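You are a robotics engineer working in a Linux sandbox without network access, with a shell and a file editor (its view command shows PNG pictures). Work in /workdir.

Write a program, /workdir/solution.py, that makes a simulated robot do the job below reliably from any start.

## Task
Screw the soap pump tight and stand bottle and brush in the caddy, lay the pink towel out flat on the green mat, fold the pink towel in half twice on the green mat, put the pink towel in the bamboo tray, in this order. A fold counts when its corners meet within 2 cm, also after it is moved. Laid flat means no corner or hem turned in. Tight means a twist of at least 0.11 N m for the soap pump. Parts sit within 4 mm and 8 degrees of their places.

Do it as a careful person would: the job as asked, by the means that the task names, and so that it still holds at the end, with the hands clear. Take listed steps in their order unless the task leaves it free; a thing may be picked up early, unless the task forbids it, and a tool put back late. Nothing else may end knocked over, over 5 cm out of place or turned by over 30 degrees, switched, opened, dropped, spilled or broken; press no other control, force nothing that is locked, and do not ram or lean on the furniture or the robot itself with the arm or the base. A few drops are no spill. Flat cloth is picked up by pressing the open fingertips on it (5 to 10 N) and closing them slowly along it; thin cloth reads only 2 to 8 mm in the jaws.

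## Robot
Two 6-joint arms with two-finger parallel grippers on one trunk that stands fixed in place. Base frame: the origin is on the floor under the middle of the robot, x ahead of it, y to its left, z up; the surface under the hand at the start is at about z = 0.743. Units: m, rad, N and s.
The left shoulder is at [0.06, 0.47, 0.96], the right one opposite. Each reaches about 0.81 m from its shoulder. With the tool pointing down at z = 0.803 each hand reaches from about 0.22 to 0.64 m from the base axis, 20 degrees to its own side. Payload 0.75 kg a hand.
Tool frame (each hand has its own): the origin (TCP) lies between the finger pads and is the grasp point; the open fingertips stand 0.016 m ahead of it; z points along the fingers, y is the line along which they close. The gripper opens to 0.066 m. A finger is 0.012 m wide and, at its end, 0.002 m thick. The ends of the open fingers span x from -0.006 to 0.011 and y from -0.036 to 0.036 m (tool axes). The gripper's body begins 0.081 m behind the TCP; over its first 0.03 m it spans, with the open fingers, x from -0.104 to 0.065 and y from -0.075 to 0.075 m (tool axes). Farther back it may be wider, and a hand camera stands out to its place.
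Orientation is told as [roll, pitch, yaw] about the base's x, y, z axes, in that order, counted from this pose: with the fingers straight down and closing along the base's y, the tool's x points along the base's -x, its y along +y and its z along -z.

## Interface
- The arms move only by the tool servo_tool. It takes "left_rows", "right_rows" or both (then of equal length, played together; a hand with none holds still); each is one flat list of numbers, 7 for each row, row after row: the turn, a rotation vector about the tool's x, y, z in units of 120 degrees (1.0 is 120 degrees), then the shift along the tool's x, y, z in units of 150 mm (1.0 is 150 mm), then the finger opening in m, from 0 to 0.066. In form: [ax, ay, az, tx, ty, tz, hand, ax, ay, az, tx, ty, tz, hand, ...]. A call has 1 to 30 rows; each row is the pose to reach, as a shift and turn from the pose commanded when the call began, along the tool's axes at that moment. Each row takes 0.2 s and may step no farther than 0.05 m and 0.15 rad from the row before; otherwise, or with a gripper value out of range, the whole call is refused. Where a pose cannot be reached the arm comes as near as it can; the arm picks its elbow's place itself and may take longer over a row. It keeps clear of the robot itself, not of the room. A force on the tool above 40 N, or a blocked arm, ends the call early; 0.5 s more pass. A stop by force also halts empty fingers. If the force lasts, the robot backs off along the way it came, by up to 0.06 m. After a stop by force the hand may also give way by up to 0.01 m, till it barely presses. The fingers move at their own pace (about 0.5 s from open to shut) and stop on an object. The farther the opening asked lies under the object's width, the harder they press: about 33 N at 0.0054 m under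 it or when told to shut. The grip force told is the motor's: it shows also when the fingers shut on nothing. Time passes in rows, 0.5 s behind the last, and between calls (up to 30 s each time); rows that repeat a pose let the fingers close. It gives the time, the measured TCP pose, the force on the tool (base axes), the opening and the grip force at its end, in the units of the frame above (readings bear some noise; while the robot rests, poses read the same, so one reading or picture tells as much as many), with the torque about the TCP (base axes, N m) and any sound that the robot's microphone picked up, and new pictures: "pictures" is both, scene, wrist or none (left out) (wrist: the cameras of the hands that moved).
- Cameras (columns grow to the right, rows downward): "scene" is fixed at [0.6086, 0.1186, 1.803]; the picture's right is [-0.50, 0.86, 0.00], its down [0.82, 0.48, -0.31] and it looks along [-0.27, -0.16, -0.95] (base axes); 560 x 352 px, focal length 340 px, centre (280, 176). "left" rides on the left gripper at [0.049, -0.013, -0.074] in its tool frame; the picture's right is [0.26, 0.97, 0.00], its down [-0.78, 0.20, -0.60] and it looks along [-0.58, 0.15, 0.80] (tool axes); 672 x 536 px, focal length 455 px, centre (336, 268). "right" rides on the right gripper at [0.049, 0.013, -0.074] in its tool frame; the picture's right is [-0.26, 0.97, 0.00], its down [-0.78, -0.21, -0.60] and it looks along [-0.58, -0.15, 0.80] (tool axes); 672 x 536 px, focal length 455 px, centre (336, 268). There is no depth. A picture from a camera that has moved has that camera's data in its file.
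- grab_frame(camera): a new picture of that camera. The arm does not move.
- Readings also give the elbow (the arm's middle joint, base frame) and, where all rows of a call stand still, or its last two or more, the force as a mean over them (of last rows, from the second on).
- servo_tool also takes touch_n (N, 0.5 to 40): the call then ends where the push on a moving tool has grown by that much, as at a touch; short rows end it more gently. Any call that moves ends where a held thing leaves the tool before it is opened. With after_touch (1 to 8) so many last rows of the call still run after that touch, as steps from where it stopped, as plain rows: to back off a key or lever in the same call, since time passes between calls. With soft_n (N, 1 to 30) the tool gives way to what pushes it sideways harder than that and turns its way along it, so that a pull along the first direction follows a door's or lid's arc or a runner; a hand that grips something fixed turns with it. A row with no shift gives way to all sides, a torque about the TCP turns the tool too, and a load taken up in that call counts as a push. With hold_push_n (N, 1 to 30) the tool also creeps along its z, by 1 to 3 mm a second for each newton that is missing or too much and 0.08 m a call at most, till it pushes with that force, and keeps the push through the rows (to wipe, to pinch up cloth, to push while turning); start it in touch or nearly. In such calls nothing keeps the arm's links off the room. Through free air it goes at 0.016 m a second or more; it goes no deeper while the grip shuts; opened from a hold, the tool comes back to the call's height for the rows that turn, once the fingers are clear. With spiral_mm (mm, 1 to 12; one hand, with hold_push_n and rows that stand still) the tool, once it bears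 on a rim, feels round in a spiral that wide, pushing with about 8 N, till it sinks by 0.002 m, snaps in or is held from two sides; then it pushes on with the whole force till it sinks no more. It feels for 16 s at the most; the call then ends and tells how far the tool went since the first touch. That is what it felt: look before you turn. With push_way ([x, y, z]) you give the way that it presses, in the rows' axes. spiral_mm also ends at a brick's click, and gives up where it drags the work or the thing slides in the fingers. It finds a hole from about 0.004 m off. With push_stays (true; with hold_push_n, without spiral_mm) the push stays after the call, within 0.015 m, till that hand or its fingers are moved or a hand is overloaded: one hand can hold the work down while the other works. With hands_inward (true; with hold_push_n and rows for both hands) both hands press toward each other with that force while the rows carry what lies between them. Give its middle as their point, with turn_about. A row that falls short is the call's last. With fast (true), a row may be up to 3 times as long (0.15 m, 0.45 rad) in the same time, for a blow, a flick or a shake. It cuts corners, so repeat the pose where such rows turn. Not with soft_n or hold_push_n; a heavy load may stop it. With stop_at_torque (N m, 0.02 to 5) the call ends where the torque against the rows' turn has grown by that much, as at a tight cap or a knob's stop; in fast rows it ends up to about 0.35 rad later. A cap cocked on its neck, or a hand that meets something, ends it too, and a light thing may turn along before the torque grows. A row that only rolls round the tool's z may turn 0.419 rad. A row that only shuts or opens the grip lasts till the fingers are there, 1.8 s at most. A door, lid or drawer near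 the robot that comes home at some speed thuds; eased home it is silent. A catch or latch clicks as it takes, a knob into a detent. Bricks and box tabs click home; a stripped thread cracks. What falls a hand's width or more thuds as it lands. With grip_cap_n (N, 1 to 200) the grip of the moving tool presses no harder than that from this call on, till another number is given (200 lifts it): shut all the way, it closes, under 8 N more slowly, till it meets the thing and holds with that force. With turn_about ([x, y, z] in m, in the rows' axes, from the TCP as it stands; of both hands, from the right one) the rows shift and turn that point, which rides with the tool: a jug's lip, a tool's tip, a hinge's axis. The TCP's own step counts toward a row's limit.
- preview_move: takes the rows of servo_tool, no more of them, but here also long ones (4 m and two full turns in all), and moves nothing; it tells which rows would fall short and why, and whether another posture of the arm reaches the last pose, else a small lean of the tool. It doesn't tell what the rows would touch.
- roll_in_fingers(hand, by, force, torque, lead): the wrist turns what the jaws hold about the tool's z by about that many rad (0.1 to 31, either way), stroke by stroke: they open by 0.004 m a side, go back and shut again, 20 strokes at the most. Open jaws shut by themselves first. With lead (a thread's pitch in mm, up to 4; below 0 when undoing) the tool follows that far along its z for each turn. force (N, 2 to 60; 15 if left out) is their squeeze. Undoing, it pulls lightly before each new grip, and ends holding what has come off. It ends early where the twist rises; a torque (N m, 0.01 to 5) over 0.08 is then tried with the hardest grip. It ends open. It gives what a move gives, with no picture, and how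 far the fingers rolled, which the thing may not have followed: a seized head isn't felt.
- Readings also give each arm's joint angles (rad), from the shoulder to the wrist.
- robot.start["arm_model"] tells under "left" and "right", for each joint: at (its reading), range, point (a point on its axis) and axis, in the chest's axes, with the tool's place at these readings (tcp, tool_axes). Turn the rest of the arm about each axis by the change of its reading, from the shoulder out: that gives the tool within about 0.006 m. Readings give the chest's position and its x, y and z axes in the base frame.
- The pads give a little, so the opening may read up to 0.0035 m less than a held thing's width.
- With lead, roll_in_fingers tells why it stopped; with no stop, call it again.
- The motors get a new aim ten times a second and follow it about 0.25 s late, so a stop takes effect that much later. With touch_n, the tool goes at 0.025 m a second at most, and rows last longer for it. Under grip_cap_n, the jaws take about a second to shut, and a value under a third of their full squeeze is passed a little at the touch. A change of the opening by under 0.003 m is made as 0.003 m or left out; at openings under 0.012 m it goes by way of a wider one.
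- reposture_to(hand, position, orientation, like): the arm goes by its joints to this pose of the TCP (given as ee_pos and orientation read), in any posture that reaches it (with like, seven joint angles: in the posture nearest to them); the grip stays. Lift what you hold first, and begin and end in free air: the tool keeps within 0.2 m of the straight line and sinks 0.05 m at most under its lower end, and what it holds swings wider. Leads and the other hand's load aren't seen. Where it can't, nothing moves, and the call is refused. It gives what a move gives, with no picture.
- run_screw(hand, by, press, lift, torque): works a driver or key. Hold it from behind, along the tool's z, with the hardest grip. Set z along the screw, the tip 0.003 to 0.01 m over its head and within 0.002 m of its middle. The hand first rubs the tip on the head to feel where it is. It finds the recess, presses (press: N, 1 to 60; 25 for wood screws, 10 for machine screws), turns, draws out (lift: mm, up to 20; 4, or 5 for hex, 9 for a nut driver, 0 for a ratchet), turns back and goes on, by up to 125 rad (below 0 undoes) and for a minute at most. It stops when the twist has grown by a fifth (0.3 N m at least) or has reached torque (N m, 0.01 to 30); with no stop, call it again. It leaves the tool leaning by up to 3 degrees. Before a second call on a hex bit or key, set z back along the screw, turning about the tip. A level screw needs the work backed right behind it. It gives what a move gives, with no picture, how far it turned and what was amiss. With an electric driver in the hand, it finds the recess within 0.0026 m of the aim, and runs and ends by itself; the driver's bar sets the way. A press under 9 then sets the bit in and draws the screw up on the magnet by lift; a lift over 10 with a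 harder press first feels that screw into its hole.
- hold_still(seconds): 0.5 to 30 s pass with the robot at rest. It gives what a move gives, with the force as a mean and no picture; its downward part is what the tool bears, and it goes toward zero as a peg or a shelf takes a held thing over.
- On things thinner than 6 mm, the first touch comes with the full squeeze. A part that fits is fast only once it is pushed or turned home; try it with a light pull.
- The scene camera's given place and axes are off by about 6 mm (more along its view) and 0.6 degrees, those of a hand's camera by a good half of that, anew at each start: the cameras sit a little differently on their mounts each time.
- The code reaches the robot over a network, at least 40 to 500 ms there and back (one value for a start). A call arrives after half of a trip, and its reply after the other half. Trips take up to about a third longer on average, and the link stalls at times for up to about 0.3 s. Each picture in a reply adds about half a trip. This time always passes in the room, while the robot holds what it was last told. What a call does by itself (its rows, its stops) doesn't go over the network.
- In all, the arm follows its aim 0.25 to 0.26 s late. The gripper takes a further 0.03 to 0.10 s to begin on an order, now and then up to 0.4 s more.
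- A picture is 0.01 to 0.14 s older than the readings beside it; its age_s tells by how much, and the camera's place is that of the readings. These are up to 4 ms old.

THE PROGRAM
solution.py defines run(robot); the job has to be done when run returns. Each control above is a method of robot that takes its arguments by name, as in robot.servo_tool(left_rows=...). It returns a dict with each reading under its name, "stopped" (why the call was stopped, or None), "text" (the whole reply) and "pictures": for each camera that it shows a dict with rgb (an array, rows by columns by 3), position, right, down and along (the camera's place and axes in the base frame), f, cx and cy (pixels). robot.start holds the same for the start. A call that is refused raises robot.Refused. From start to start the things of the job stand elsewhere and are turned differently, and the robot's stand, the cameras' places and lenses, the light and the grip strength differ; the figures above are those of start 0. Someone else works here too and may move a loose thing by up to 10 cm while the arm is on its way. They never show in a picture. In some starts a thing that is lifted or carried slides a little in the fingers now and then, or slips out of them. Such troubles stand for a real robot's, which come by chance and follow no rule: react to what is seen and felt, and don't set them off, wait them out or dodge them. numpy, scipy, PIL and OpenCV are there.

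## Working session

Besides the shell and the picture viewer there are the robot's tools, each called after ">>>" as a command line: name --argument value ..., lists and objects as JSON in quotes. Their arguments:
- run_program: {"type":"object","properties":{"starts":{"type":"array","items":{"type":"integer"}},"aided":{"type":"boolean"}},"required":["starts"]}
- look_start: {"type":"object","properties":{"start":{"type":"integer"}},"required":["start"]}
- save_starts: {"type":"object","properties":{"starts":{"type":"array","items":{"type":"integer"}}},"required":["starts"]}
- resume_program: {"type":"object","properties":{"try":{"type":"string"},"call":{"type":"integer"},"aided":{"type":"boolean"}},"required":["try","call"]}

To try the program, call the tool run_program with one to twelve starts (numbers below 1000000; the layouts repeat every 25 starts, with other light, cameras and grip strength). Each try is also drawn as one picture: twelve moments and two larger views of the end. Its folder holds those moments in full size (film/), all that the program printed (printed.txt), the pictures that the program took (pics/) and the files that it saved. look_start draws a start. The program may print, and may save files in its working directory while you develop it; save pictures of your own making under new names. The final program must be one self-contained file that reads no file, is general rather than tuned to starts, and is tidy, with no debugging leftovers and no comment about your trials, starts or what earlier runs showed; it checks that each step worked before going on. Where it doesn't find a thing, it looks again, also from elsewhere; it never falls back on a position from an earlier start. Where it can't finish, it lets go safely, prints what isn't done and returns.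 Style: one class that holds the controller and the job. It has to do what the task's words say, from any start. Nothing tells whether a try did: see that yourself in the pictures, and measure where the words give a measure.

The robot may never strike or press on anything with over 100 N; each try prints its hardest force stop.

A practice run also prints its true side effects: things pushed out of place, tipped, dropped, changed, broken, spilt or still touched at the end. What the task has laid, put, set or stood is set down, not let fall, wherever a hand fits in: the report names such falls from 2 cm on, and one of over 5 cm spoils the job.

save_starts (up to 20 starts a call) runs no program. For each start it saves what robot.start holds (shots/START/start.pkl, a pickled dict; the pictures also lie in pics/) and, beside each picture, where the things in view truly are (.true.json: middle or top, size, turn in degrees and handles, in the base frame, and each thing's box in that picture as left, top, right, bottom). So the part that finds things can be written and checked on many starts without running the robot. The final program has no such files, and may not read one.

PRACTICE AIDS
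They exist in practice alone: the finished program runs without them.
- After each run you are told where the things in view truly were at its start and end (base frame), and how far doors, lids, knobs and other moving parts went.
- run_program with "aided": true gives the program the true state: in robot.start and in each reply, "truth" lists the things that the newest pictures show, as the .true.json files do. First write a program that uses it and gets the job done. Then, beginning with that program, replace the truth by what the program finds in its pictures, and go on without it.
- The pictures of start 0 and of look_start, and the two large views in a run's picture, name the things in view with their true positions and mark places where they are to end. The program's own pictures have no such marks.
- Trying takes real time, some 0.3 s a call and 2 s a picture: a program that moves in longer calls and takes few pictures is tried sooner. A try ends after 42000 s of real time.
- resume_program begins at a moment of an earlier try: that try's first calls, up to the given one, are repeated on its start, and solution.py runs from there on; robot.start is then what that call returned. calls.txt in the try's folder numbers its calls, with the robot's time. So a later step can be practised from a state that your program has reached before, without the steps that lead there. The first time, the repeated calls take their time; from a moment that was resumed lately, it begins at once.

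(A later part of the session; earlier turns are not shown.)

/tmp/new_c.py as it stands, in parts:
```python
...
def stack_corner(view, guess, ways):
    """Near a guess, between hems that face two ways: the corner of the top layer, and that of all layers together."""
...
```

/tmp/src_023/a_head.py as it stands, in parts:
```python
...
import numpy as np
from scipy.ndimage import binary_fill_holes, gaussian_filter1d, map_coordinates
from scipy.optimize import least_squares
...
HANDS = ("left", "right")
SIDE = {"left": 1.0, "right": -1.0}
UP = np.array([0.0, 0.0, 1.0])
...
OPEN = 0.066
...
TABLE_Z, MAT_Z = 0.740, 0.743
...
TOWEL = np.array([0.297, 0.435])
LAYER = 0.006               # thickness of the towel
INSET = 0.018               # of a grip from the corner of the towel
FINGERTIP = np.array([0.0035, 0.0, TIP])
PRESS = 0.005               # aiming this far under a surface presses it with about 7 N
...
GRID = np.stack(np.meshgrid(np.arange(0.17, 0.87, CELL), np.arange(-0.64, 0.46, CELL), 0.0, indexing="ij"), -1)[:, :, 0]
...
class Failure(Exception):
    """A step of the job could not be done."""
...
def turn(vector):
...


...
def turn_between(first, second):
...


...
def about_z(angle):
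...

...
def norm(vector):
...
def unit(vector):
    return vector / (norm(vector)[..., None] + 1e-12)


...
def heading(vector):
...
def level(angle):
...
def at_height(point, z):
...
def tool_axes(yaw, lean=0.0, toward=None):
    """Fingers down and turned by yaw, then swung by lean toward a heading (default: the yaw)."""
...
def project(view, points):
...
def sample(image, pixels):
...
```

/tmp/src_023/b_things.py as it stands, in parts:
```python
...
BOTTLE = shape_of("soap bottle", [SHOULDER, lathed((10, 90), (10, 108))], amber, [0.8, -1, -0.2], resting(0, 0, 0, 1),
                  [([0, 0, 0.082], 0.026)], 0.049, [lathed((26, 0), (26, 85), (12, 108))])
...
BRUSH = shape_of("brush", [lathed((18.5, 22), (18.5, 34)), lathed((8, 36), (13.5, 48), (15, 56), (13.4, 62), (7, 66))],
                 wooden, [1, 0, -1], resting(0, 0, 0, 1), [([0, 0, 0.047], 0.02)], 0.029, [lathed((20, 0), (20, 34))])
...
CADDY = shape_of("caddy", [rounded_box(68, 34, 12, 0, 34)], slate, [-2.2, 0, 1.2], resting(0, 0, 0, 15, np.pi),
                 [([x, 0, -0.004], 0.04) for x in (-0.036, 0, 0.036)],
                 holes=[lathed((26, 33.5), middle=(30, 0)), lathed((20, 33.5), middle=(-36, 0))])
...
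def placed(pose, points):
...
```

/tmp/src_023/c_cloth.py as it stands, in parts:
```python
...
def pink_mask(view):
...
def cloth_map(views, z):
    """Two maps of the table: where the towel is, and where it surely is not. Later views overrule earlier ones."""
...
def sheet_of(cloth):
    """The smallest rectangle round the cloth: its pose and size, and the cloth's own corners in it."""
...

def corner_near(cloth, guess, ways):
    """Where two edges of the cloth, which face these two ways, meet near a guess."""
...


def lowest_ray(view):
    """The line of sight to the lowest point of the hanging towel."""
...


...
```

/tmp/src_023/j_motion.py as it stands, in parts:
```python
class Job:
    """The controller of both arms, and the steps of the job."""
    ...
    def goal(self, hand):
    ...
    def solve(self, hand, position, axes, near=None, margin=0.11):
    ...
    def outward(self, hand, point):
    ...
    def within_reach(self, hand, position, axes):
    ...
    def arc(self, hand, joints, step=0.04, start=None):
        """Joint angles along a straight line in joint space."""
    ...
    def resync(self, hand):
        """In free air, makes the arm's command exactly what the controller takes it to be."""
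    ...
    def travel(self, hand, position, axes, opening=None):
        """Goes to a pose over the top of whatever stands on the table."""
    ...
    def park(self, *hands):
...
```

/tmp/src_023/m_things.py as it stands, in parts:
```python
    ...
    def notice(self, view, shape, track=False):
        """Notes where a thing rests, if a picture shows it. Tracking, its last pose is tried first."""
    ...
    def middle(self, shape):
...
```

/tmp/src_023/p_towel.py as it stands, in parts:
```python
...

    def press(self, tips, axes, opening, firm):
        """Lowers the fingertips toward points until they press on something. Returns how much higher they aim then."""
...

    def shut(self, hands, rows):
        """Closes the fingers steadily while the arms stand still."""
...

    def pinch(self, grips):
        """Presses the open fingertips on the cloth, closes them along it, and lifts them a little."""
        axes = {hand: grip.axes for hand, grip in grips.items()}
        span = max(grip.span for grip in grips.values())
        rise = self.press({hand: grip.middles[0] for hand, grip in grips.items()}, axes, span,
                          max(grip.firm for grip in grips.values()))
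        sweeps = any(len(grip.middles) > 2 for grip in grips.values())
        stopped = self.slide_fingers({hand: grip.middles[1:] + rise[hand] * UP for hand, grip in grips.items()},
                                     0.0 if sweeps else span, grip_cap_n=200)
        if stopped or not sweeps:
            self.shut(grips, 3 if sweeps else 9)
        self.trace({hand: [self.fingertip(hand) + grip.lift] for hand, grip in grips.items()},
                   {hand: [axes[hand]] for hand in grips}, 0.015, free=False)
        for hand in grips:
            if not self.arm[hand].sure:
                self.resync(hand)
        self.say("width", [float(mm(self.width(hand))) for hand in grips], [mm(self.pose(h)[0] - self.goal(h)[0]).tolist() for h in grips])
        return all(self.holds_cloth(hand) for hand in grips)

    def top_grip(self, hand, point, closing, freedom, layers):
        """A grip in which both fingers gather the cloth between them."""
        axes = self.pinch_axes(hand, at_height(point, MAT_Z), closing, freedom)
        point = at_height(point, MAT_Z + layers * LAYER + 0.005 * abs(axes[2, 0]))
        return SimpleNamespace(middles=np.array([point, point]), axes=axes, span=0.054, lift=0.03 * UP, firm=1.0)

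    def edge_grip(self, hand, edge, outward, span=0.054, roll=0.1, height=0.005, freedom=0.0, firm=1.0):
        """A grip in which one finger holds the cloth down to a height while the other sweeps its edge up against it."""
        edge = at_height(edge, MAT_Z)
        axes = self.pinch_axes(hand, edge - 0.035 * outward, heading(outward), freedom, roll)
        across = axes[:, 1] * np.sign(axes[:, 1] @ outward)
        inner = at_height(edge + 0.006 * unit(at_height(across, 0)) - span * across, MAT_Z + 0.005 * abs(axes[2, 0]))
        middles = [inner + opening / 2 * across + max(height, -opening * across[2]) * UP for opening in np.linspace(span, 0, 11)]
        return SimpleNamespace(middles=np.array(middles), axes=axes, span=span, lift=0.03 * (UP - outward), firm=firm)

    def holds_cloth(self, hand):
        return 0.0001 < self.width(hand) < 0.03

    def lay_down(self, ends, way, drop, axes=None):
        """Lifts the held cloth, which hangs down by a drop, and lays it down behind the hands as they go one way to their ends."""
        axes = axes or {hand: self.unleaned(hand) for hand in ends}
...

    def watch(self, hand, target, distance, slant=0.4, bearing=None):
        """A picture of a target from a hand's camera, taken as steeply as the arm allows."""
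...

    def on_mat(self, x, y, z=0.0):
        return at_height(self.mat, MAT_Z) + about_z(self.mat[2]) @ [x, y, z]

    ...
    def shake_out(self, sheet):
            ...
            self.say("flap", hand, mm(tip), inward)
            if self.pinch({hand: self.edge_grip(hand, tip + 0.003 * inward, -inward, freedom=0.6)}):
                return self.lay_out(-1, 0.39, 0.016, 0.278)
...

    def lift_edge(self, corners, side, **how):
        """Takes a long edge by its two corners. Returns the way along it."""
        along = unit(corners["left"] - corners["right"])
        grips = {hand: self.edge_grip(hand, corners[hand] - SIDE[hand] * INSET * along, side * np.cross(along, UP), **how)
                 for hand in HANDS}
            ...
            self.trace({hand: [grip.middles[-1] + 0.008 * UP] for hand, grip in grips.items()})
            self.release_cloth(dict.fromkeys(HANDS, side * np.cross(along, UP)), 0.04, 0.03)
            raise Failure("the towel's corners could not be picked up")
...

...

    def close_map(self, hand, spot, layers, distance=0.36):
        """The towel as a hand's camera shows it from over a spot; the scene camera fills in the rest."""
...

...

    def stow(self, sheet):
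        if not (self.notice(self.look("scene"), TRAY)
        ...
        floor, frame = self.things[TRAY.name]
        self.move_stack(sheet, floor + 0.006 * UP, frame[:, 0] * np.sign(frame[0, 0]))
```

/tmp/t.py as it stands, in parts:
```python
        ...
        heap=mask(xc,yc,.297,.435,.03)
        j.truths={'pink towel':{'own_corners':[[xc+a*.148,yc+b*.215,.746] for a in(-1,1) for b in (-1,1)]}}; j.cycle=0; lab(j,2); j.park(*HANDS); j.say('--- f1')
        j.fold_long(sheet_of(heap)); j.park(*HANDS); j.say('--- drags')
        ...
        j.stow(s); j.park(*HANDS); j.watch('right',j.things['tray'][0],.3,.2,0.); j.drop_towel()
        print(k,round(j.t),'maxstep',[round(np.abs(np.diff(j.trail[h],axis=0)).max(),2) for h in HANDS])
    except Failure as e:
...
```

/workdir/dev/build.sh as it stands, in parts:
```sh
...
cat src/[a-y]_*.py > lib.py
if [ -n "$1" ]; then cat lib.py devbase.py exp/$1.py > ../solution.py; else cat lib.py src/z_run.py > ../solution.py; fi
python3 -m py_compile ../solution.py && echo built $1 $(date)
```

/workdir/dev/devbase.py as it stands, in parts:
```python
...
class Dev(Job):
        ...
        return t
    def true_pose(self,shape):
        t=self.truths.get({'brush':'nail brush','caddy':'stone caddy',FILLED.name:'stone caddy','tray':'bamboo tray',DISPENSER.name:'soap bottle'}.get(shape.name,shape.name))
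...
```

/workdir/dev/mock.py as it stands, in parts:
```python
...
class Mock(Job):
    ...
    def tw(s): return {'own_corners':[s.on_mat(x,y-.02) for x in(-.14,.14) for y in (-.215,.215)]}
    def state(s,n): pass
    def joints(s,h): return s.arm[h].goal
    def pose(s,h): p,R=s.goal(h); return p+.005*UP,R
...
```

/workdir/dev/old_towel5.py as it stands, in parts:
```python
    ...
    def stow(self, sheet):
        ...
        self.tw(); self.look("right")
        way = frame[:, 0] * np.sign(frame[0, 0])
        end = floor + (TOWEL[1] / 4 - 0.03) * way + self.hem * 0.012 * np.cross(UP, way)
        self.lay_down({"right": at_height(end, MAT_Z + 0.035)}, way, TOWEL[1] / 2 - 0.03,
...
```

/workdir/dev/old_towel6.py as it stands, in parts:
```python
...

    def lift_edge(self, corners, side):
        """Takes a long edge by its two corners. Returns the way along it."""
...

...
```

View /workdir/dev/m1.png

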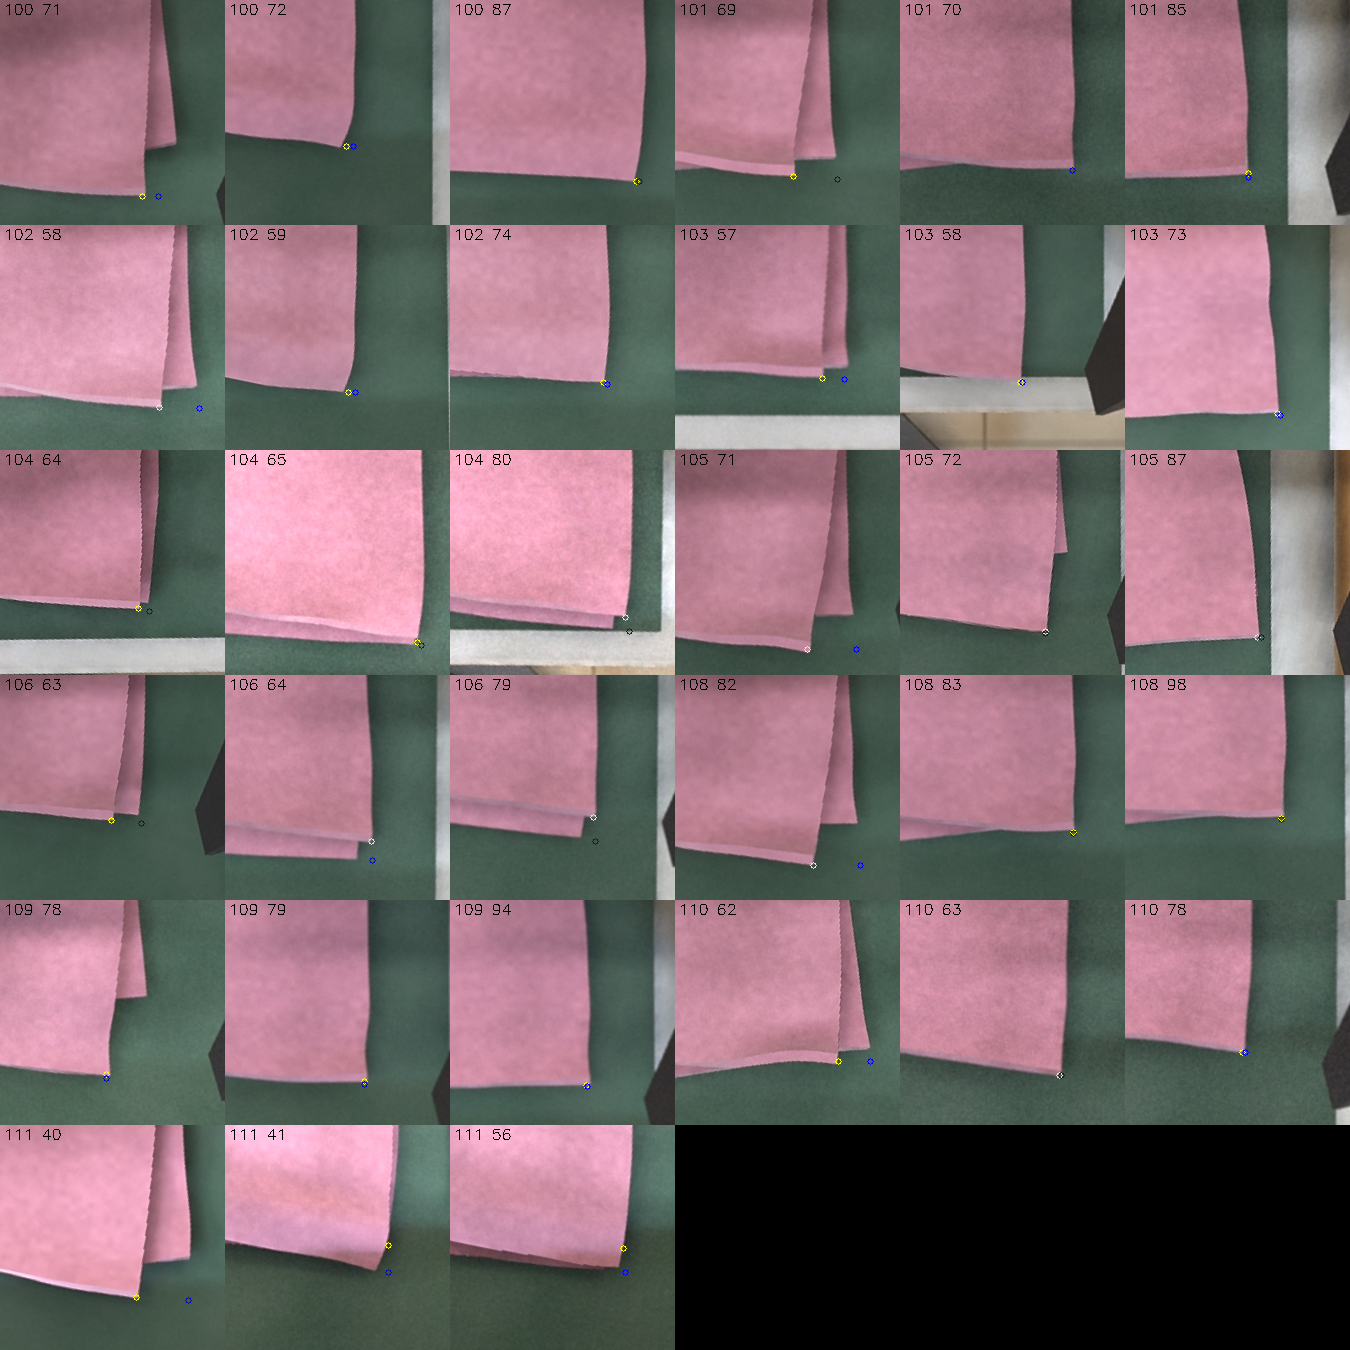

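```bash
cd /workdir/dev; python3 - <<'E'
from ed import *
sub('src/a_head.py',("binary_fill_holes, gaussian_filter1d","binary_fill_holes, gaussian_filter, gaussian_filter1d"))
between('src/c_cloth.py','def corner_near','def lowest_ray','''def stack_corner(view, guess, ways):
    """Near a guess, between hems that face two ways: the corner of the top layer, and that of all layers together.

    Seen from the top layer outward, its hem is the first place where the picture darkens sharply."""
    steps = np.arange(-0.08, 0.06, 0.0005)
    pixels = project(view, guess + steps[:, None, None] * ways[0] + steps[:, None] * ways[1])
    shade = np.log(sample(view.rgb.sum(2, dtype=np.float32), pixels) + 10)
    bare = sample(pink_mask(view).astype(np.float32), pixels) < 0.5
    if bare[40:70, 40:70].mean() > 0.3 or bare[-30:, -30:].mean() < 0.7:
        raise Failure("the towel's corner is not where it should be")
    hems = []
    for shade, bare in ((shade.T, bare.T), (shade, bare)):
        fall = np.maximum(-gaussian_filter(shade, (3, 1.3), order=(0, 1)), 0)
        sharp = fall - (np.roll(fall, 5, 1) + np.roll(fall, -5, 1)) / 2 > 0.016
        last = np.argmax(bare & (steps > -0.05), 1)
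        hems.append(steps[[np.minimum(np.argmax((sharp | bare) & (steps > -0.05), 1) + 2, last), last]])
    corners = np.full((2, 2), -0.025)
    for k in (0, 1) * 3:
        along = steps - corners[0, 1 - k]
        for layer, band in enumerate((np.abs(along + 0.015) < 0.01, np.abs(along + 0.024) < 0.012)):
            places, reach = hems[k][layer, band], along[band]
            half = len(places) // 2
            slant = np.median((places[-half:] - places[:half]) / (reach[-half:] - reach[:half]))
            corners[layer, k] = np.clip(np.median(places - np.clip(slant, -0.2, 0.2) * reach), -0.04, 0.055)
    return guess + corners[0] @ ways, guess + corners.max(0) @ ways


''')
P='src/p_towel.py'
between(P,'    def press(self','    def shut(self','''    def press(self, tips, axes, firm):
        """Lowers the fingertips toward points until they press on something. Returns how much higher they aim then."""
        give = {hand: firm * PRESS * np.clip((norm((tip - self.arm[hand].links.shoulder)[:2]) / 0.52) ** 2, 0.65, 1.2)
                for hand, tip in tips.items()}
        rise = {hand: -give[hand] for hand in tips}
        for _ in range(4):
            stopped = self.trace({hand: [tip + rise[hand] * UP] for hand, tip in tips.items()},
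                                 {hand: [frame] for hand, frame in axes.items()}, 0.008, free=False)
            if stopped:
                return {hand: self.fingertip(hand)[2] - tip[2] - give[hand] for hand, tip in tips.items()}
            errors = {hand: self.pose(hand)[0][2] - self.goal(hand)[0][2] - give[hand] for hand in tips}
            self.say("press", mm(list(errors.values())), "rise", mm(list(rise.values())), [mm(self.pose(hand)[0] - self.goal(hand)[0]).tolist() for hand in tips])
            rise = {hand: rise[hand] + errors[hand] for hand in tips}
            if all(errors[hand] > -0.35 * give[hand] for hand in tips):
                break
        return rise

''')
between(P,'    def pinch(self','    def top_grip','''    def pinch(self, grips):
        """Presses the open fingertips on the cloth, closes them along it, and lifts them a little."""
        axes = {hand: grip.axes for hand, grip in grips.items()}
        span = max(grip.span for grip in grips.values())
        self.trace({hand: grip.middles[0] + np.outer([0.04, 0.015], UP) for hand, grip in grips.items()},
                   {hand: [axes[hand]] * 2 for hand in grips}, openings=dict.fromkeys(grips, span))
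        rise = self.press({hand: grip.middles[0] for hand, grip in grips.items()}, axes, max(grip.firm for grip in grips.values()))
        sweeps = any(len(grip.middles) > 2 for grip in grips.values())
        stopped = self.slide_fingers({hand: grip.middles[1:] + rise[hand] * UP for hand, grip in grips.items()},
                                     0.0 if sweeps else span, grip_cap_n=200)
        if stopped or not sweeps:
            self.shut(grips, 3 if sweeps else 9)
        for hand, grip in grips.items():
            grip.drift = at_height(placed(self.pose(hand), FINGERTIP) - grip.middles[-1], 0)
        self.say("drift", [mm(placed(self.pose(h), FINGERTIP) - g.middles[-1]).tolist() for h, g in grips.items()]); self.mark("shut")
        self.trace({hand: [self.fingertip(hand) + grip.lift] for hand, grip in grips.items()},
                   {hand: [axes[hand]] for hand in grips}, 0.015, free=False)
        for hand in grips:
            if not self.arm[hand].sure:
                self.resync(hand)
        self.say("width", [float(mm(self.width(hand))) for hand in grips]); self.mark("lifted")
        return all(self.holds_cloth(hand) for hand in grips)

    def put_back(self, grips):
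        """Undoes a pinch: presses the held cloth down, and lets its edge fall flat while the inner finger pins it."""
        self.follow({hand: [self.arm[hand].goal] for hand in grips})
        self.mark("over")
        firm, stroke = self.release
        rise = dict.fromkeys(grips, 0.006)
        if firm:
            rise = self.press({hand: grip.middles[-1] for hand, grip in grips.items()},
                              {hand: grip.axes for hand, grip in grips.items()}, firm)
        self.mark("pinned")
        self.slide_fingers({hand: grip.middles[-2::-1] + rise[hand] * UP for hand, grip in grips.items()},
                           max(grip.span for grip in grips.values()))
        self.mark("opened")
        self.rise(*grips)

''')
between(P,'    def edge_grip(self','    def holds_cloth','''    def edge_grip(self, hand, edge, outward, span=0.058, roll=0.06, height=0.0055, freedom=0.0, firm=1.0):
        """A grip in which one finger holds the cloth down to a height while the other sweeps its edge up against it."""
        edge = at_height(edge, MAT_Z)
        axes = self.pinch_axes(hand, edge - 0.035 * outward, heading(outward), freedom, roll)
        across = axes[:, 1] * np.sign(axes[:, 1] @ outward)
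        inner = at_height(edge + 0.009 * unit(at_height(across, 0)) - span * across, MAT_Z + 0.005 * abs(axes[2, 0]))
        middles = [inner + opening / 2 * across + max(height, -opening * across[2]) * UP for opening in np.linspace(span, 0, 11)]
        return SimpleNamespace(middles=np.array(middles), axes=axes, span=span, lift=0.03 * (UP - outward), firm=firm)

''')
between(P,'    def watch(self','    def on_mat','''    def viewpoint(self, hand, target, distance, slant, bearing=None):
        """The tool's pose from which its camera looks at a target, as steeply as the arm allows."""
        camera = self.arm[hand].camera
        bearing = self.outward(hand, target) if bearing is None else bearing
        for slant in np.arange(slant, 1.7, 0.05):
            ahead, axes = tool_axes(bearing, slant)[:, 2], tool_axes(bearing, slant - 0.62)
            axes = turn(turn_between(axes @ camera.axes[:, 2], ahead)) @ axes
            position = target - distance * ahead - axes @ camera.position
            if self.within_reach(hand, position, axes):
                return position, axes
        raise Failure(f"the {hand} hand cannot look at {np.round(target, 3)}")

    def watch(self, hand, target, distance, slant=0.4, bearing=None):
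        self.travel(hand, *self.viewpoint(hand, target, distance, slant, bearing), OPEN)
        return self.look(hand)

    def inspect(self, spots):
        """For each hand, a picture of its spot from straight above."""
        self.follow({hand: self.arc(hand, self.solve(hand, *self.viewpoint(hand, at_height(spot, MAT_Z), 0.3, 0.0, 0.0)))
                     for hand, spot in spots.items()}, dict.fromkeys(spots, OPEN))
        return {hand: self.look(hand) for hand in spots}

''')
between(P,'    def close_map(self','    def stow(self','''    def shift_top(self, grips, shifts, outward, peel):
        """Takes upper layers by their hem, peels them back, and lays them down again a little way off."""
        self.come_over(grips)
        self.pinch(grips)
        for hand, grip in grips.items():
            grip.middles = grip.middles + grip.drift + shifts[hand]
        self.trace({hand: [grip.middles[-1] - back * outward + up * UP for back, up in (peel, (0.015, 0.022), (0.0, 0.008))]
                    for hand, grip in grips.items()}, {hand: [grip.axes] * 3 for hand, grip in grips.items()}, 0.02)
        self.put_back(grips)

    def match_corners(self, bases, ways, aims, layers):
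        """Shifts the flap of a fold until its corners lie so far inside those under them. Returns the latter."""
        bases = {hand: at_height(base, MAT_Z + 0.75 * layers * LAYER) for hand, base in bases.items()}
        spots = dict(bases)
        for attempt in range(6):
            tops, shifts = {}, {}
            for hand, view in self.inspect(spots).items():
                tops[hand], outer = stack_corner(view, bases[hand] - 0.01 * ways[hand][0], ways[hand])
                seen, known = ways[hand] @ (outer - tops[hand]), ways[hand] @ (bases[hand] - tops[hand])
                gap = np.where(seen > layers * LAYER / 2, seen, np.minimum(known, seen))
                bases[hand], shifts[hand] = tops[hand] + gap @ ways[hand], (gap - aims[hand]) @ ways[hand]
                self.say("gap", hand, view.n, "seen", mm(seen), "known", mm(known), "gap", mm(gap))
            if self.lab(attempt, tops, bases, shifts, ways, aims, layers):
                return bases
            span, roll, inset, firm, peel = self.how
            grips = {hand: self.edge_grip(hand, tops[hand] + np.array([0.001 * layers - 0.004, -inset]) @ ways[hand], ways[hand][0],
                                          span, roll, layers * LAYER - 0.0005, firm=firm) for hand in tops}
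            self.shift_top(grips, shifts, ways["right"][0], peel)
        raise Failure("the towel's corners do not meet")

    def fold_long(self, sheet):
        """Carries the far corners over onto the near ones. Returns those."""
        first = self.lift_edge({hand: sheet.corners[1, SIDE[hand]] for hand in HANDS}, 1)
        along = unit(sheet.corners[-1, 1] - sheet.corners[-1, -1])
        across, paths = np.cross(along, UP), {}
        bases = {hand: sheet.corners[-1, SIDE[hand]] + 0.004 * (across + SIDE[hand] * along) for hand in HANDS}
        for hand in HANDS:
            start, end = self.fingertip(hand), bases[hand] - SIDE[hand] * (INSET + 0.004) * along + 0.06 * across
            paths[hand] = [at_height(start + share * (end - start), MAT_Z + height)
                           for share, height in ((0.3, 0.085), (0.55, 0.095), (0.8, 0.06), (0.95, 0.028), (1, 0.018))]
        swing = about_z(heading(along) - heading(first))
        self.carry_cloth(paths, {hand: [swing @ self.unleaned(hand)] * 5 for hand in HANDS}, 0.02)
        self.mark("rough")
        self.release_cloth(dict.fromkeys(HANDS, -across), 0.05)
        return self.match_corners(bases, {hand: np.array([-across, SIDE[hand] * along]) for hand in HANDS},
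                                  {"left": [0.0, 0.011], "right": [0.0, -0.002]}, 2)

    def fold_across(self, corners):
        """Carries the left end of the doubled towel over onto its right end. Returns the corner where all four meet."""
        along = unit(corners["left"] - corners["right"])
        across = np.cross(along, UP)
        grips = {"left": self.edge_grip("left", corners["left"] + 0.05 * across - 0.002 * along, along, 0.058, 0.17, 0.0115)}
        self.park("right")
        self.come_over(grips)
        if not self.pinch(grips):
            raise Failure("the towel could not be picked up")
        axes = self.unleaned("left")
        apex = np.array([self.fingertip("left")[0], 0.235, MAT_Z + 0.22])
        self.carry_cloth({"left": [at_height(self.fingertip("left"), MAT_Z + 0.14), apex, apex - 0.06 * along - 0.02 * UP]},
                         {"left": [axes] * 3}, 0.025)
        base = sheet_of(cloth_map([self.look("scene")], MAT_Z + LAYER)[0] & (GRID[..., 1] < 0.06))
        ways, axes = -base.axes.T[[1, 0]], about_z(heading(base.axes[:, 1]) - heading(along)) @ axes
        corner = base.corners[-1, -1] + 0.003 * ways.sum(0)
        self.say("base", mm(corner), mm(base.size)); self.mark("apex")
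        end = at_height(corner - np.array([0.062, 0.056]) @ ways, MAT_Z + 0.03)
        self.carry_cloth({"left": [end - 0.03 * ways[0] + 0.025 * UP, end]}, {"left": [axes] * 2}, 0.02)
        self.mark("rough")
        self.release_cloth({"left": ways[0]}, 0.055)
        self.park("left")
        return self.match_corners({"right": corner}, {"right": ways}, {"right": [0.004, 0.0]}, 4)["right"]

    def move_stack(self, sheet, middle, way):
        """Takes the folded towel next to its four corners, and lays it round a point with its open end facing one way."""
        ways, corner = -sheet.axes.T[[1, 0]], sheet.corners[-1, -1]
        roll, height, firm, inset, share = self.how
        corner = stack_corner(self.inspect({"right": corner})["right"], corner + 3 * LAYER * UP, ways)[1]
        grip = self.edge_grip("right", corner - np.array([0.003, inset]) @ ways, ways[0], OPEN, roll, height, firm=firm)
        self.say("corner", mm(corner), mm(grip.middles[-1])); self.mark("before")
        self.come_over({"right": grip})
        if not self.pinch({"right": grip}):
            raise Failure("the towel could not be picked up")
        self.look("right")
        here, swing = grip.middles[-1], about_z(heading(way) - heading(ways[0]))
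        pull = unit(share * unit(at_height(here - sheet.middle, 0)) + (1 - share) * ways[0])
        self.carry_cloth({"right": [at_height(here - back * pull, MAT_Z + rise) for back, rise in ((0.12, 0.16), (0.16, 0.27))]},
                         {"right": [grip.axes] * 2}, 0.025)
        self.mark("hanging")
        grip.axes, grip.middles, pull = swing @ grip.axes, middle + (grip.middles - sheet.middle) @ swing.T, swing @ pull
        grip.middles[:, 2] = np.maximum(grip.middles[:, 2] + 0.003, middle[2] + 4 * LAYER)
        self.carry_cloth({"right": [grip.middles[-1] - back * pull + up * UP
                                    for back, up in ((0.2, 0.245), (0.195, 0.18), (0.035, 0.04), (0.0, 0.012))]},
                         {"right": [grip.axes] * 4}, 0.025)
        self.put_back({"right": grip})

''')
sub(P,("self.move_stack(sheet, floor + 0.006 * UP, frame[:, 0] * np.sign(frame[0, 0]))","way = frame[:, 0] * np.sign(frame[0, 0])\n        self.move_stack(sheet, floor + 0.006 * UP - 0.006 * way, way)"),
 ("self.edge_grip(hand, tip + 0.003 * inward, -inward, freedom=0.6)","self.edge_grip(hand, tip + 0.006 * inward, -inward, 0.054, freedom=0.6)"),
 ("def lift_edge(self, corners, side, **how):","def lift_edge(self, corners, side):"),("side * np.cross(along, UP), **how)","side * np.cross(along, UP))"))
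sub('devbase.py',("    def true_pose(self","    def mark(self,name):\n        t=self.truth('pink towel')\n        if t: self.say('@'+name,[np.round(mm(t['own_corners']),1).tolist(),{h:mm(self.pose(h)[0]+self.pose(h)[1]@FINGERTIP).tolist() for h in HANDS},{h:float(mm(self.width(h))) for h in HANDS}])\n    def true_pose(self"))
sub('mock.py',("    def state(s,n): pass","    def state(s,n): pass\n    def mark(s,n): pass"),("        return v\n","        v.n=0; return v\n"))
E
cat > exp/tw9.py <<'E'
def true_corners(j): return np.array(j.truths['pink towel']['own_corners'])
def report(j,name):
    C=true_corners(j)[j.order]; D=norm(C[:,None,:2]-C[:,:2]); j.say(name,mm(D.max()),np.int32(mm(C-C[0])).tolist()); return D.max()
def lab(j,attempt,tops,bases,shifts,ways,aims,layers):
    """truth decides the shifts; order = L1 near right, L2 far right, L3 far left, L4 near left"""
    j.mark('check'); L=true_corners(j)[j.order]; v=j.variant+j.cycle; rng=np.random.default_rng(v*10+attempt+layers)
    if layers==2: pairs={'left':(L[2],L[3]),'right':(L[1],L[0])}; true={h:ways[h]@(b-t) for h,(t,b) in pairs.items()}; T={h:p[0] for h,p in pairs.items()}
    else:
        W=L@ways['right'].T; true={'right':(W[:2].max(0)+W[:2].min(0))/2-W[2:].mean(0)}; T={'right':L[3]}; aims={'right':[0,0]}
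    err={h:true[h]-aims[h] for h in tops}; worst=max(map(norm,err.values()))
    j.say('MATCH',layers,attempt,'true gap',{h:mm(g).tolist() for h,g in true.items()},'err',mm(worst),'top err',[mm(ways[h]@(tops[h]-T[h])).tolist() for h in tops])
    if worst>.07: raise Failure('too far off')
    extra=attempt==1 and worst<.008 and j.reading['time_s']<(420 if layers==2 else 480)
    if attempt>0 and not extra and (worst<.006 or attempt>=3+(layers==2) or (attempt>=2 and worst<.009)): return True
    for h in tops:
        shifts[h]=(err[h]-extra*rng.uniform([-.012,-.003],[.012,.008]))@ways[h]
        if norm((tops[h]-T[h])[:2])>.012: tops[h]=T[h]+.003*ways[h].sum(0); j.say('override',h)
    j.release=[(1.,0),(0,0),(.6,0)][v%3]
    if layers==2: j.how=[(.056,.055,.022,1.,(.045,.06)),(.046,.065,.022,1.,(.045,.06))][v//3%2]
    else: j.how=[(.062,.15,.04,1.,(.07,.11)),(.062,.15,.03,1.,(.045,.06))][v//3%2]
    j.say('shift',layers,j.release,j.how,{h:mm(shifts[h][:2]).tolist() for h in tops})
Job.lab=lab
def stack_option(j,k):
    v=j.variant+k; j.release=[(1.,0),(.6,0),(0,0)][j.variant%3]
    j.how=[(.4,.014,.6,.028,1.),(.4,.018,.6,.035,.5),(.55,.018,.6,.028,.5),(.45,.014,.6,.022,1.)][v%4]; j.say('stack',j.release,j.how)
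def towel(j):
    global lies_flat
    real=lies_flat; t=[0]
    lies_flat=lambda s: real(s) or (j.reading['time_s']>t[0]+260 and s.area>.96*TOWEL.prod())
    for attempt in range(9):
        try:
            t[0]=j.reading['time_s']
            sheet=j.spread_towel(); j.say('FLAT',j.truths['pink towel']['lies_open']); j.state('flat%d'%j.cycle)
            C=true_corners(j); j.order=[int(np.argmax(C[:,:2]@w)) for w in ([-1,-1],[1,-1],[1,1],[-1,1])]; j.say('order',j.order); j.mark('flat')
            corners=j.fold_long(sheet); j.state('fold1_%d'%j.cycle)
            j.fold_across(corners); sheet=j.survey(4); e=report(j,'FOLD2'); j.state('fold2_%d'%j.cycle)
            for k in range(3):
                if e>.05: raise Failure('spoilt')
                if j.reading['time_s']>600: break
                stack_option(j,k); j.move_stack(sheet,np.array([.35,.04,MAT_Z]),level(-np.pi/2)); sheet=j.survey(4); e=report(j,'MOVED')
            stack_option(j,3); j.stow(sheet); j.survey(4); report(j,'TRAY')
            j.watch('right',j.things['tray'][0],.34,0.,0.); return
        except Failure as e:
            j.say('RETRY',e); j.tw(); j.cycle+=1
            j.drop_towel()
def run(robot):
    j=Dev(robot); j.cap=5600; j.quick()
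    try:
        scene=j.look('scene')
        for s in (BOTTLE,BRUSH,CADDY): j.notice(scene,s)
        towel(j)
    except Failure as e: j.say('FAIL',e)
    except TimeUp: j.say('TIMEUP')
    j.done()
E
./build.sh tw9
python3 - <<'E'
s=open('/tmp/t.py').read().replace('tw8','tw9')
i=s.index("        j.truths={'pink towel':{'own_corners':[[xc+a"); k=s.index("        print(k,round(j.t)")
s=s[:i]+'''        lib.stack_corner=lambda v,g,w:(g-.008*w[0]-.005*w[1],g+.01*w[0])
        def lab(j,a,tops,bases,shifts,ways,aims,layers):
            j.release=(1.,0); j.how=(.056,.055,.022,1.,(.045,.06)) if layers==2 else (.062,.15,.03,1.,(.07,.11)); return a>0
        Job.lab=lab
        corners=j.fold_long(sheet_of(heap)); j.say('--- fold2')
        x=xc-.07; heap=mask(x,.04,.15,.22)
        j.fold_across(corners); j.park(*HANDS); j.say('--- stow')
        s=sheet_of(heap); stack_option(j,0)
        j.move_stack(s,np.array([.35,.04,MAT_Z]),level(-np.pi/2)); j.park(*HANDS)
        j.stow(s); j.park(*HANDS); j.watch('right',j.things['tray'][0],.34,0.,0.); j.drop_towel()
'''+s[k:]
open('/tmp/t.py','w').write(s)
E
python3 /tmp/t.py 99; python3 /tmp/t.py 0 | sed -n '/--- fold$/,/^0 /p' | cut -c1-150 | grep -v -E "press|drift|width"
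```

```text
built tw9 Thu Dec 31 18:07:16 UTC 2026
0 337 maxstep [np.float64(0.23), np.float64(0.25)]
1 335 maxstep [np.float64(0.24), np.float64(0.25)]
2 340 maxstep [np.float64(0.21), np.float64(0.26)]
3 338 maxstep [np.float64(0.25), np.float64(0.24)]
4 334 maxstep [np.float64(0.23), np.float64(0.25)]
5 337 maxstep [np.float64(0.24), np.float64(0.25)]
6 339 maxstep [np.float64(0.22), np.float64(0.28)]
7 335 maxstep [np.float64(0.22), np.float64(0.26)]
8 338 maxstep [np.float64(0.23), np.float64(0.25)]
9 337 maxstep [np.float64(0.24), np.float64(0.25)]
10 337 maxstep [np.float64(0.21), np.float64(0.26)]
11 339 maxstep [np.float64(0.25), np.float64(0.25)]
12 338 maxstep [np.float64(0.23), np.float64(0.25)]
13 335 maxstep [np.float64(0.24), np.float64(0.25)]
14 339 maxstep [np.float64(0.22), np.float64(0.26)]
15 339 maxstep [np.float64(0.22), np.float64(0.24)]
[154.7] --- fold
[158.8] left 17 tip [520.6 180.7 940. ] lean 3 q [ 0.553  0.809  0.655  0.033  1.727 -0.982] maxstep 0.08
[158.8] right 16 tip [ 532.8 -214.   940. ] lean 3 q [ 0.491  0.77   0.727  0.027  1.698 -1.108] maxstep 0.08
[160.7] left 6 tip [520.6 180.7 761.8] lean 3 q [ 0.553  0.942  1.006  0.035  1.243 -0.999] maxstep 0.12
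[160.7] right 6 tip [ 532.8 -214.   761.8] lean 3 q [ 0.491  0.919  1.053  0.028  1.224 -1.121] maxstep 0.11
[162.0] left 3 tip [520.6 180.7 741.3] lean 3 q [ 0.553  0.978  1.009  0.035  1.205 -1.   ] maxstep 0.01
[162.0] right 3 tip [ 532.8 -214.   741.4] lean 3 q [ 0.491  0.955  1.055  0.029  1.186 -1.122] maxstep 0.01
[165.1] left 12 tip [491.7 179.8 742.6] lean 3 q [ 0.583  0.886  1.19   0.038  1.115 -0.975] maxstep 0.02
[165.1] right 12 tip [ 503.9 -214.9  742.8] lean 3 q [ 0.516  0.86   1.241  0.031  1.094 -1.101] maxstep 0.02
[166.4] left 3 tip [461.7 178.9 772.6] lean 3 q [ 0.617  0.752  1.341  0.041  1.096 -0.942] maxstep 0.05
[166.4] right 3 tip [ 473.9 -215.8  772.8] lean 3 q [ 0.544  0.722  1.399  0.034  1.073 -1.074] maxstep 0.06
[169.5] left 12 tip [311.2 175.3 761. ] lean 0 q [ 0.871  0.471  1.938  0.     0.733 -0.669] maxstep 0.07
[169.5] right 12 tip [ 323.4 -219.4  761. ] lean 0 q [ 0.768  0.419  2.039  0.     0.684 -0.834] maxstep 0.07
[171.6] left 7 tip [286.2 174.5 761. ] lean 0 q [ 0.923  0.438  2.002  0.     0.702 -0.617] maxstep 0.01
[171.6] right 7 tip [ 298.4 -220.1  761. ] lean 0 q [ 0.816  0.38   2.113  0.     0.648 -0.786] maxstep 0.02
[173.1] left 4 tip [286.2 174.5 940. ] lean 0 q [ 0.923  0.105  1.791  0.     1.246 -0.617] maxstep 0.14
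[173.1] right 4 tip [ 298.4 -220.1  940. ] lean 0 q [ 0.816  0.021  1.898  0.     1.223 -0.786] maxstep 0.15
[176.4] left 13 tip [234.2 193.1 942.4] lean 37 q [0.69  0.212 1.795 0.486 1.568 0.531] maxstep 0.09
[176.4] right 13 tip [ 247.8 -240.8  942.4] lean 37 q [0.569 0.161 1.867 0.433 1.597 0.423] maxstep 0.09
[177.2] gap left 0 seen [18.  5.] known [18.  5.] gap [18.  5.]
[177.2] gap right 0 seen [18.  5.] known [18.  5.] gap [18.  5.]
[180.5] left 13 tip [290.3 169.7 940. ] lean 3 q [ 0.948  0.104  1.793 -0.049  1.214 -0.575] maxstep 0.09
[180.5] right 13 tip [ 302.2 -215.   940. ] lean 3 q [ 0.843  0.015  1.906 -0.043  1.183 -0.744] maxstep 0.09
[182.4] left 6 tip [290.3 169.7 768. ] lean 3 q [ 0.948  0.42   2.002 -0.072  0.69  -0.537] maxstep 0.09
[182.4] right 6 tip [ 302.2 -215.   768. ] lean 3 q [ 0.843  0.358  2.119 -0.068  0.628 -0.705] maxstep 0.10
[183.5] left 2 tip [290.3 169.7 749.7] lean 3 q [ 0.948  0.468  2.005 -0.076  0.64  -0.531] maxstep 0.03
[183.5] right 2 tip [ 302.2 -215.   749.7] lean 3 q [ 0.843  0.409  2.123 -0.074  0.573 -0.698] maxstep 0.03
[186.6] left 12 tip [318.3 170.5 753. ] lean 3 q [ 0.889  0.494  1.935 -0.07   0.681 -0.598] maxstep 0.01
[186.6] right 12 tip [ 330.2 -214.1  753. ] lean 3 q [ 0.787  0.44   2.041 -0.065  0.621 -0.763] maxstep 0.01
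[187.9] left 3 tip [348.2 171.5 783. ] lean 3 q [ 0.83   0.466  1.844 -0.058  0.796 -0.669] maxstep 0.04
[187.9] right 3 tip [ 360.2 -213.2  783. ] lean 3 q [ 0.734  0.415  1.939 -0.052  0.747 -0.83 ] maxstep 0.04
[189.8] left 6 tip [300.5 164.  762.5] lean 3 q [ 0.935  0.457  1.958 -0.071  0.696 -0.551] maxstep 0.05
[189.8] right 6 tip [ 312.4 -221.7  762.5] lean 3 q [ 0.808  0.377  2.113 -0.067  0.614 -0.74 ] maxstep 0.06
[190.7] left 1 tip [300.5 164.  762.5] lean 3 q [ 0.935  0.457  1.958 -0.071  0.696 -0.551] maxstep 0.00
[190.7] right 1 tip [ 312.4 -221.7  762.5] lean 3 q [ 0.808  0.377  2.113 -0.067  0.614 -0.74 ] maxstep 0.00
[191.8] left 2 tip [300.5 164.  751.2] lean 3 q [ 0.935  0.486  1.96  -0.073  0.666 -0.548] maxstep 0.02
[191.8] right 2 tip [ 312.4 -221.7  751.3] lean 3 q [ 0.808  0.409  2.114 -0.07   0.58  -0.736] maxstep 0.02
[194.9] left 12 tip [272.5 163.1 751.5] lean 3 q [ 0.997  0.453  2.024 -0.079  0.637 -0.479] maxstep 0.01
[194.9] right 12 tip [ 284.5 -222.6  751.5] lean 3 q [ 0.868  0.369  2.191 -0.079  0.545 -0.667] maxstep 0.01
[196.4] left 4 tip [272.5 163.1 940. ] lean 0 q [ 0.97   0.109  1.786 -0.     1.247 -0.569] maxstep 0.16
[196.4] right 4 tip [ 284.5 -222.6  940. ] lean 0 q [ 0.842 -0.014  1.941 -0.     1.215 -0.76 ] maxstep 0.17
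[199.7] left 13 tip [234.2 193.1 942.4] lean 37 q [0.69  0.212 1.795 0.486 1.568 0.531] maxstep 0.08
[199.7] right 13 tip [ 247.8 -240.8  942.4] lean 37 q [0.569 0.161 1.867 0.433 1.597 0.423] maxstep 0.09
[200.5] gap left 0 seen [18.  5.] known [18.  5.] gap [18.  5.]
[200.5] gap right 0 seen [18.  5.] known [18.  5.] gap [18.  5.]
[200.5] --- fold2
[203.4] right 11 tip [ 269.5 -584.4 1061.5] lean 5 q [-0.5  -0.45  1.95  0.    1.55  0.  ] maxstep 0.10
[205.1] left 5 tip [301.2 175.4 940. ] lean 11 q [0.784 0.078 1.84  0.183 1.154 0.74 ] maxstep 0.08
[207.0] left 6 tip [301.2 175.4 764.9] lean 11 q [0.784 0.416 2.043 0.288 0.626 0.579] maxstep 0.09
[208.1] left 2 tip [301.2 175.4 746.7] lean 11 q [0.784 0.466 2.045 0.31  0.577 0.553] maxstep 0.02
[211.2] left 12 tip [302.1 146.9 753.3] lean 11 q [0.834 0.492 1.955 0.28  0.629 0.638] maxstep 0.01
[212.5] left 3 tip [303.  116.9 783.3] lean 11 q [0.882 0.473 1.846 0.236 0.744 0.739] maxstep 0.04
[215.8] left 13 tip [304.9 175.  943. ] lean 0 q [0.871 0.135 1.741 0.    1.266 0.896] maxstep 0.11
[216.2] base [253.7 -72.3 743. ] [151.5 131.3]
[219.5] left 13 tip [309.7 -10.3 773. ] lean 0 q [1.086 0.869 1.11  0.    1.163 1.08 ] maxstep 0.09
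[221.6] left 7 tip [309.5 -37.8 773. ] lean 0 q [1.109 0.972 0.906 0.    1.264 1.103] maxstep 0.05
[223.1] left 4 tip [309.5 -37.8 940. ] lean 3 q [1.109 0.805 0.661 0.    1.622 1.103] maxstep 0.12
[228.8] left 25 tip [ 269.6  584.4 1061.5] lean 5 q [-0.5  -0.45  1.95  0.    1.55  0.  ] maxstep 0.06
[233.1] right 18 tip [237.4 -70.  942.4] lean 37 q [0.884 0.493 1.354 0.559 1.615 0.767] maxstep 0.08
[233.5] gap right 0 seen [18.  5.] known [18.  5.] gap [18.  5.]
[235.2] right 5 tip [288.7 -32.7 940. ] lean 9 q [1.05  0.404 1.364 0.079 1.245 1.03 ] maxstep 0.10
[237.1] right 6 tip [288.7 -32.7 776.9] lean 9 q [1.05  0.628 1.573 0.103 0.812 0.985] maxstep 0.08
[238.4] right 3 tip [288.7 -32.7 757.4] lean 9 q [1.05  0.668 1.578 0.107 0.768 0.978] maxstep 0.01
[241.5] right 12 tip [288.7  -2.  762.5] lean 9 q [1.081 0.731 1.431 0.094 0.849 1.024] maxstep 0.02
[242.8] right 3 tip [288.7  28.  792.5] lean 9 q [1.108 0.76  1.258 0.08  0.99  1.069] maxstep 0.06
[245.7] right 11 tip [283.7 -16.  774.5] lean 9 q [1.077 0.666 1.51  0.096 0.836 1.017] maxstep 0.11
[246.6] right 1 tip [283.7 -16.  774.5] lean 9 q [1.077 0.666 1.51  0.096 0.836 1.017] maxstep 0.00
[247.7] right 2 tip [283.7 -16.  761.8] lean 9 q [1.077 0.691 1.513 0.098 0.808 1.014] maxstep 0.01
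[250.8] right 12 tip [283.7 -46.7 757.4] lean 9 q [1.045 0.631 1.652 0.112 0.732 0.966] maxstep 0.01
[252.3] right 4 tip [283.7 -46.7 940. ] lean 0 q [1.078 0.45  1.28  0.    1.411 1.078] maxstep 0.18
[254.0] right 5 tip [237.4 -70.  942.4] lean 37 q [0.884 0.493 1.354 0.559 1.615 0.767] maxstep 0.11
[254.4] gap right 0 seen [18.  5.] known [18.  5.] gap [18.  5.]
[258.7] left 1 tip [ 269.6  584.4 1061.5] lean 5 q [-0.5  -0.45  1.95  0.    1.55  0.  ] maxstep 0.00
[258.7] right 18 tip [ 269.5 -584.4 1061.5] lean 5 q [-0.5  -0.45  1.95  0.    1.55  0.  ] maxstep 0.08
[258.7] --- stow
[258.7] stack (0.6, 0) (0.4, 0.014, 0.6, 0.028, 1.0)
[263.0] right 18 tip [240.4 -67.  942.4] lean 37 q [0.883 0.508 1.33  0.559 1.624 0.772] maxstep 0.08
[263.4] corner [256.7 -79.3 761. ] [284.7 -24.5 757. ]
[265.1] right 5 tip [284.7 -54.9 940. ] lean 23 q [0.967 0.207 1.712 0.284 0.908 0.827] maxstep 0.14
[267.0] right 6 tip [284.7 -54.9 770.9] lean 23 q [0.967 0.515 1.887 0.522 0.459 0.529] maxstep 0.08
[268.1] right 2 tip [284.7 -54.9 753.4] lean 23 q [0.967 0.559 1.887 0.57  0.422 0.476] maxstep 0.03
[271.2] right 12 tip [284.7 -24.5 757.1] lean 23 q [1.008 0.605 1.772 0.48  0.467 0.609] maxstep 0.02
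[272.5] right 3 tip [284.7   5.5 787.1] lean 23 q [1.043 0.601 1.645 0.368 0.577 0.765] maxstep 0.06
[275.8] right 11 tip [ 377.6  105.7 1013. ] lean 37 q [0.985 0.709 0.735 0.264 1.11  0.913] maxstep 0.17
[279.7] right 16 tip [304.7 -23.5 779. ] lean 23 q [0.97  0.583 1.715 0.434 0.551 0.632] maxstep 0.17
[280.6] right 1 tip [304.7 -23.5 779. ] lean 23 q [0.97  0.583 1.715 0.434 0.551 0.632] maxstep 0.00
[281.7] right 2 tip [304.7 -23.5 764.1] lean 23 q [0.97  0.616 1.716 0.459 0.519 0.602] maxstep 0.02
[284.8] right 12 tip [304.7 -53.9 766.2] lean 23 q [0.929 0.554 1.831 0.522 0.486 0.497] maxstep 0.01
[286.5] right 5 tip [304.7 -53.9 940. ] lean 0 q [1.033 0.465 1.256 0.    1.42  1.033] maxstep 0.23
[291.2] left 1 tip [ 269.6  584.4 1061.5] lean 5 q [-0.5  -0.45  1.95  0.    1.55  0.  ] maxstep 0.00
[291.2] right 20 tip [ 269.5 -584.4 1061.5] lean 5 q [-0.5  -0.45  1.95  0.    1.55  0.  ] maxstep 0.08
[295.9] right 18 tip [240.4 -67.  942.4] lean 37 q [0.883 0.508 1.33  0.559 1.624 0.772] maxstep 0.08
[296.3] corner [256.7 -79.3 761. ] [284.7 -24.5 757. ]
[298.0] right 5 tip [284.7 -54.9 940. ] lean 23 q [0.967 0.207 1.712 0.284 0.908 0.827] maxstep 0.14
[299.9] right 6 tip [284.7 -54.9 770.9] lean 23 q [0.967 0.515 1.887 0.522 0.459 0.529] maxstep 0.08
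[301.0] right 2 tip [284.7 -54.9 753.4] lean 23 q [0.967 0.559 1.887 0.57  0.422 0.476] maxstep 0.03
[304.1] right 12 tip [284.7 -24.5 757.1] lean 23 q [1.008 0.605 1.772 0.48  0.467 0.609] maxstep 0.02
[305.4] right 3 tip [284.7   5.5 787.1] lean 23 q [1.043 0.601 1.645 0.368 0.577 0.765] maxstep 0.06
[308.7] right 11 tip [ 377.6  105.7 1013. ] lean 37 q [0.985 0.709 0.735 0.264 1.11  0.913] maxstep 0.17
[315.8] right 32 tip [ 427.5 -440.3  785. ] lean 23 q [ 0.073  0.605  1.646  0.03   1.29  -1.511] maxstep 0.15
[316.7] right 1 tip [ 427.5 -440.3  785. ] lean 23 q [ 0.073  0.605  1.646  0.03   1.29  -1.511] maxstep 0.00
[317.8] right 2 tip [ 427.5 -440.3  771.1] lean 23 q [ 0.073  0.634  1.648  0.03   1.258 -1.512] maxstep 0.02
[320.9] right 12 tip [ 457.9 -440.3  774.1] lean 23 q [ 0.069  0.707  1.49   0.027  1.343 -1.514] maxstep 0.02
[322.4] right 4 tip [ 457.9 -440.3  940. ] lean 0 q [ 0.083  0.181  1.688  0.     1.273 -1.488] maxstep 0.15
[326.3] left 1 tip [ 269.6  584.4 1061.5] lean 5 q [-0.5  -0.45  1.95  0.    1.55  0.  ] maxstep 0.00
[326.3] right 16 tip [ 269.5 -584.4 1061.5] lean 5 q [-0.5  -0.45  1.95  0.    1.55  0.  ] maxstep 0.09
[328.4] right 7 tip [ 353.7 -392.6  982.4] lean 37 q [0.12  0.267 1.573 0.206 1.908 0.078] maxstep 0.10
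[331.2] left 1 tip [ 269.6  584.4 1061.5] lean 0 q [-0.5   -0.384  1.897 -0.     1.629  0.   ] maxstep 0.08
[332.1] left 1 tip [ 269.6  584.4 1061.5] lean 5 q [-0.5  -0.45  1.95  0.    1.55  0.  ] maxstep 0.08
[335.1] right 4 tip [ 353.7 -392.6  982.4] lean 0 q [ 0.255 -0.148  1.943  0.     1.346  0.206] maxstep 0.14
[337.2] right 7 tip [ 269.5 -584.4 1061.5] lean 5 q [-0.5  -0.45  1.95  0.    1.55  0.  ] maxstep 0.11
0 337 maxstep [np.float64(0.23), np.float64(0.25)]/workdir/dev/mock.py:26: RuntimeWarning: invalid value encountered in arccos
  P,R=s.goal(h); s.say(h,len(p)-1,'tip',mm(P+R@FINGERTIP),'lean %.0f'%np.degrees(np.arccos(-R[2,2])),'q',p[-1],'maxstep %.2f'%np.abs(np.diff(p,axis=0)).max())
/workdir/dev/mock.py:26: RuntimeWarning: invalid value encountered in arccos
  P,R=s.goal(h); s.say(h,len(p)-1,'tip',mm(P+R@FINGERTIP),'lean %.0f'%np.degrees(np.arccos(-R[2,2])),'q',p[-1],'maxstep %.2f'%np.abs(np.diff(p,axis=0)).max())
```

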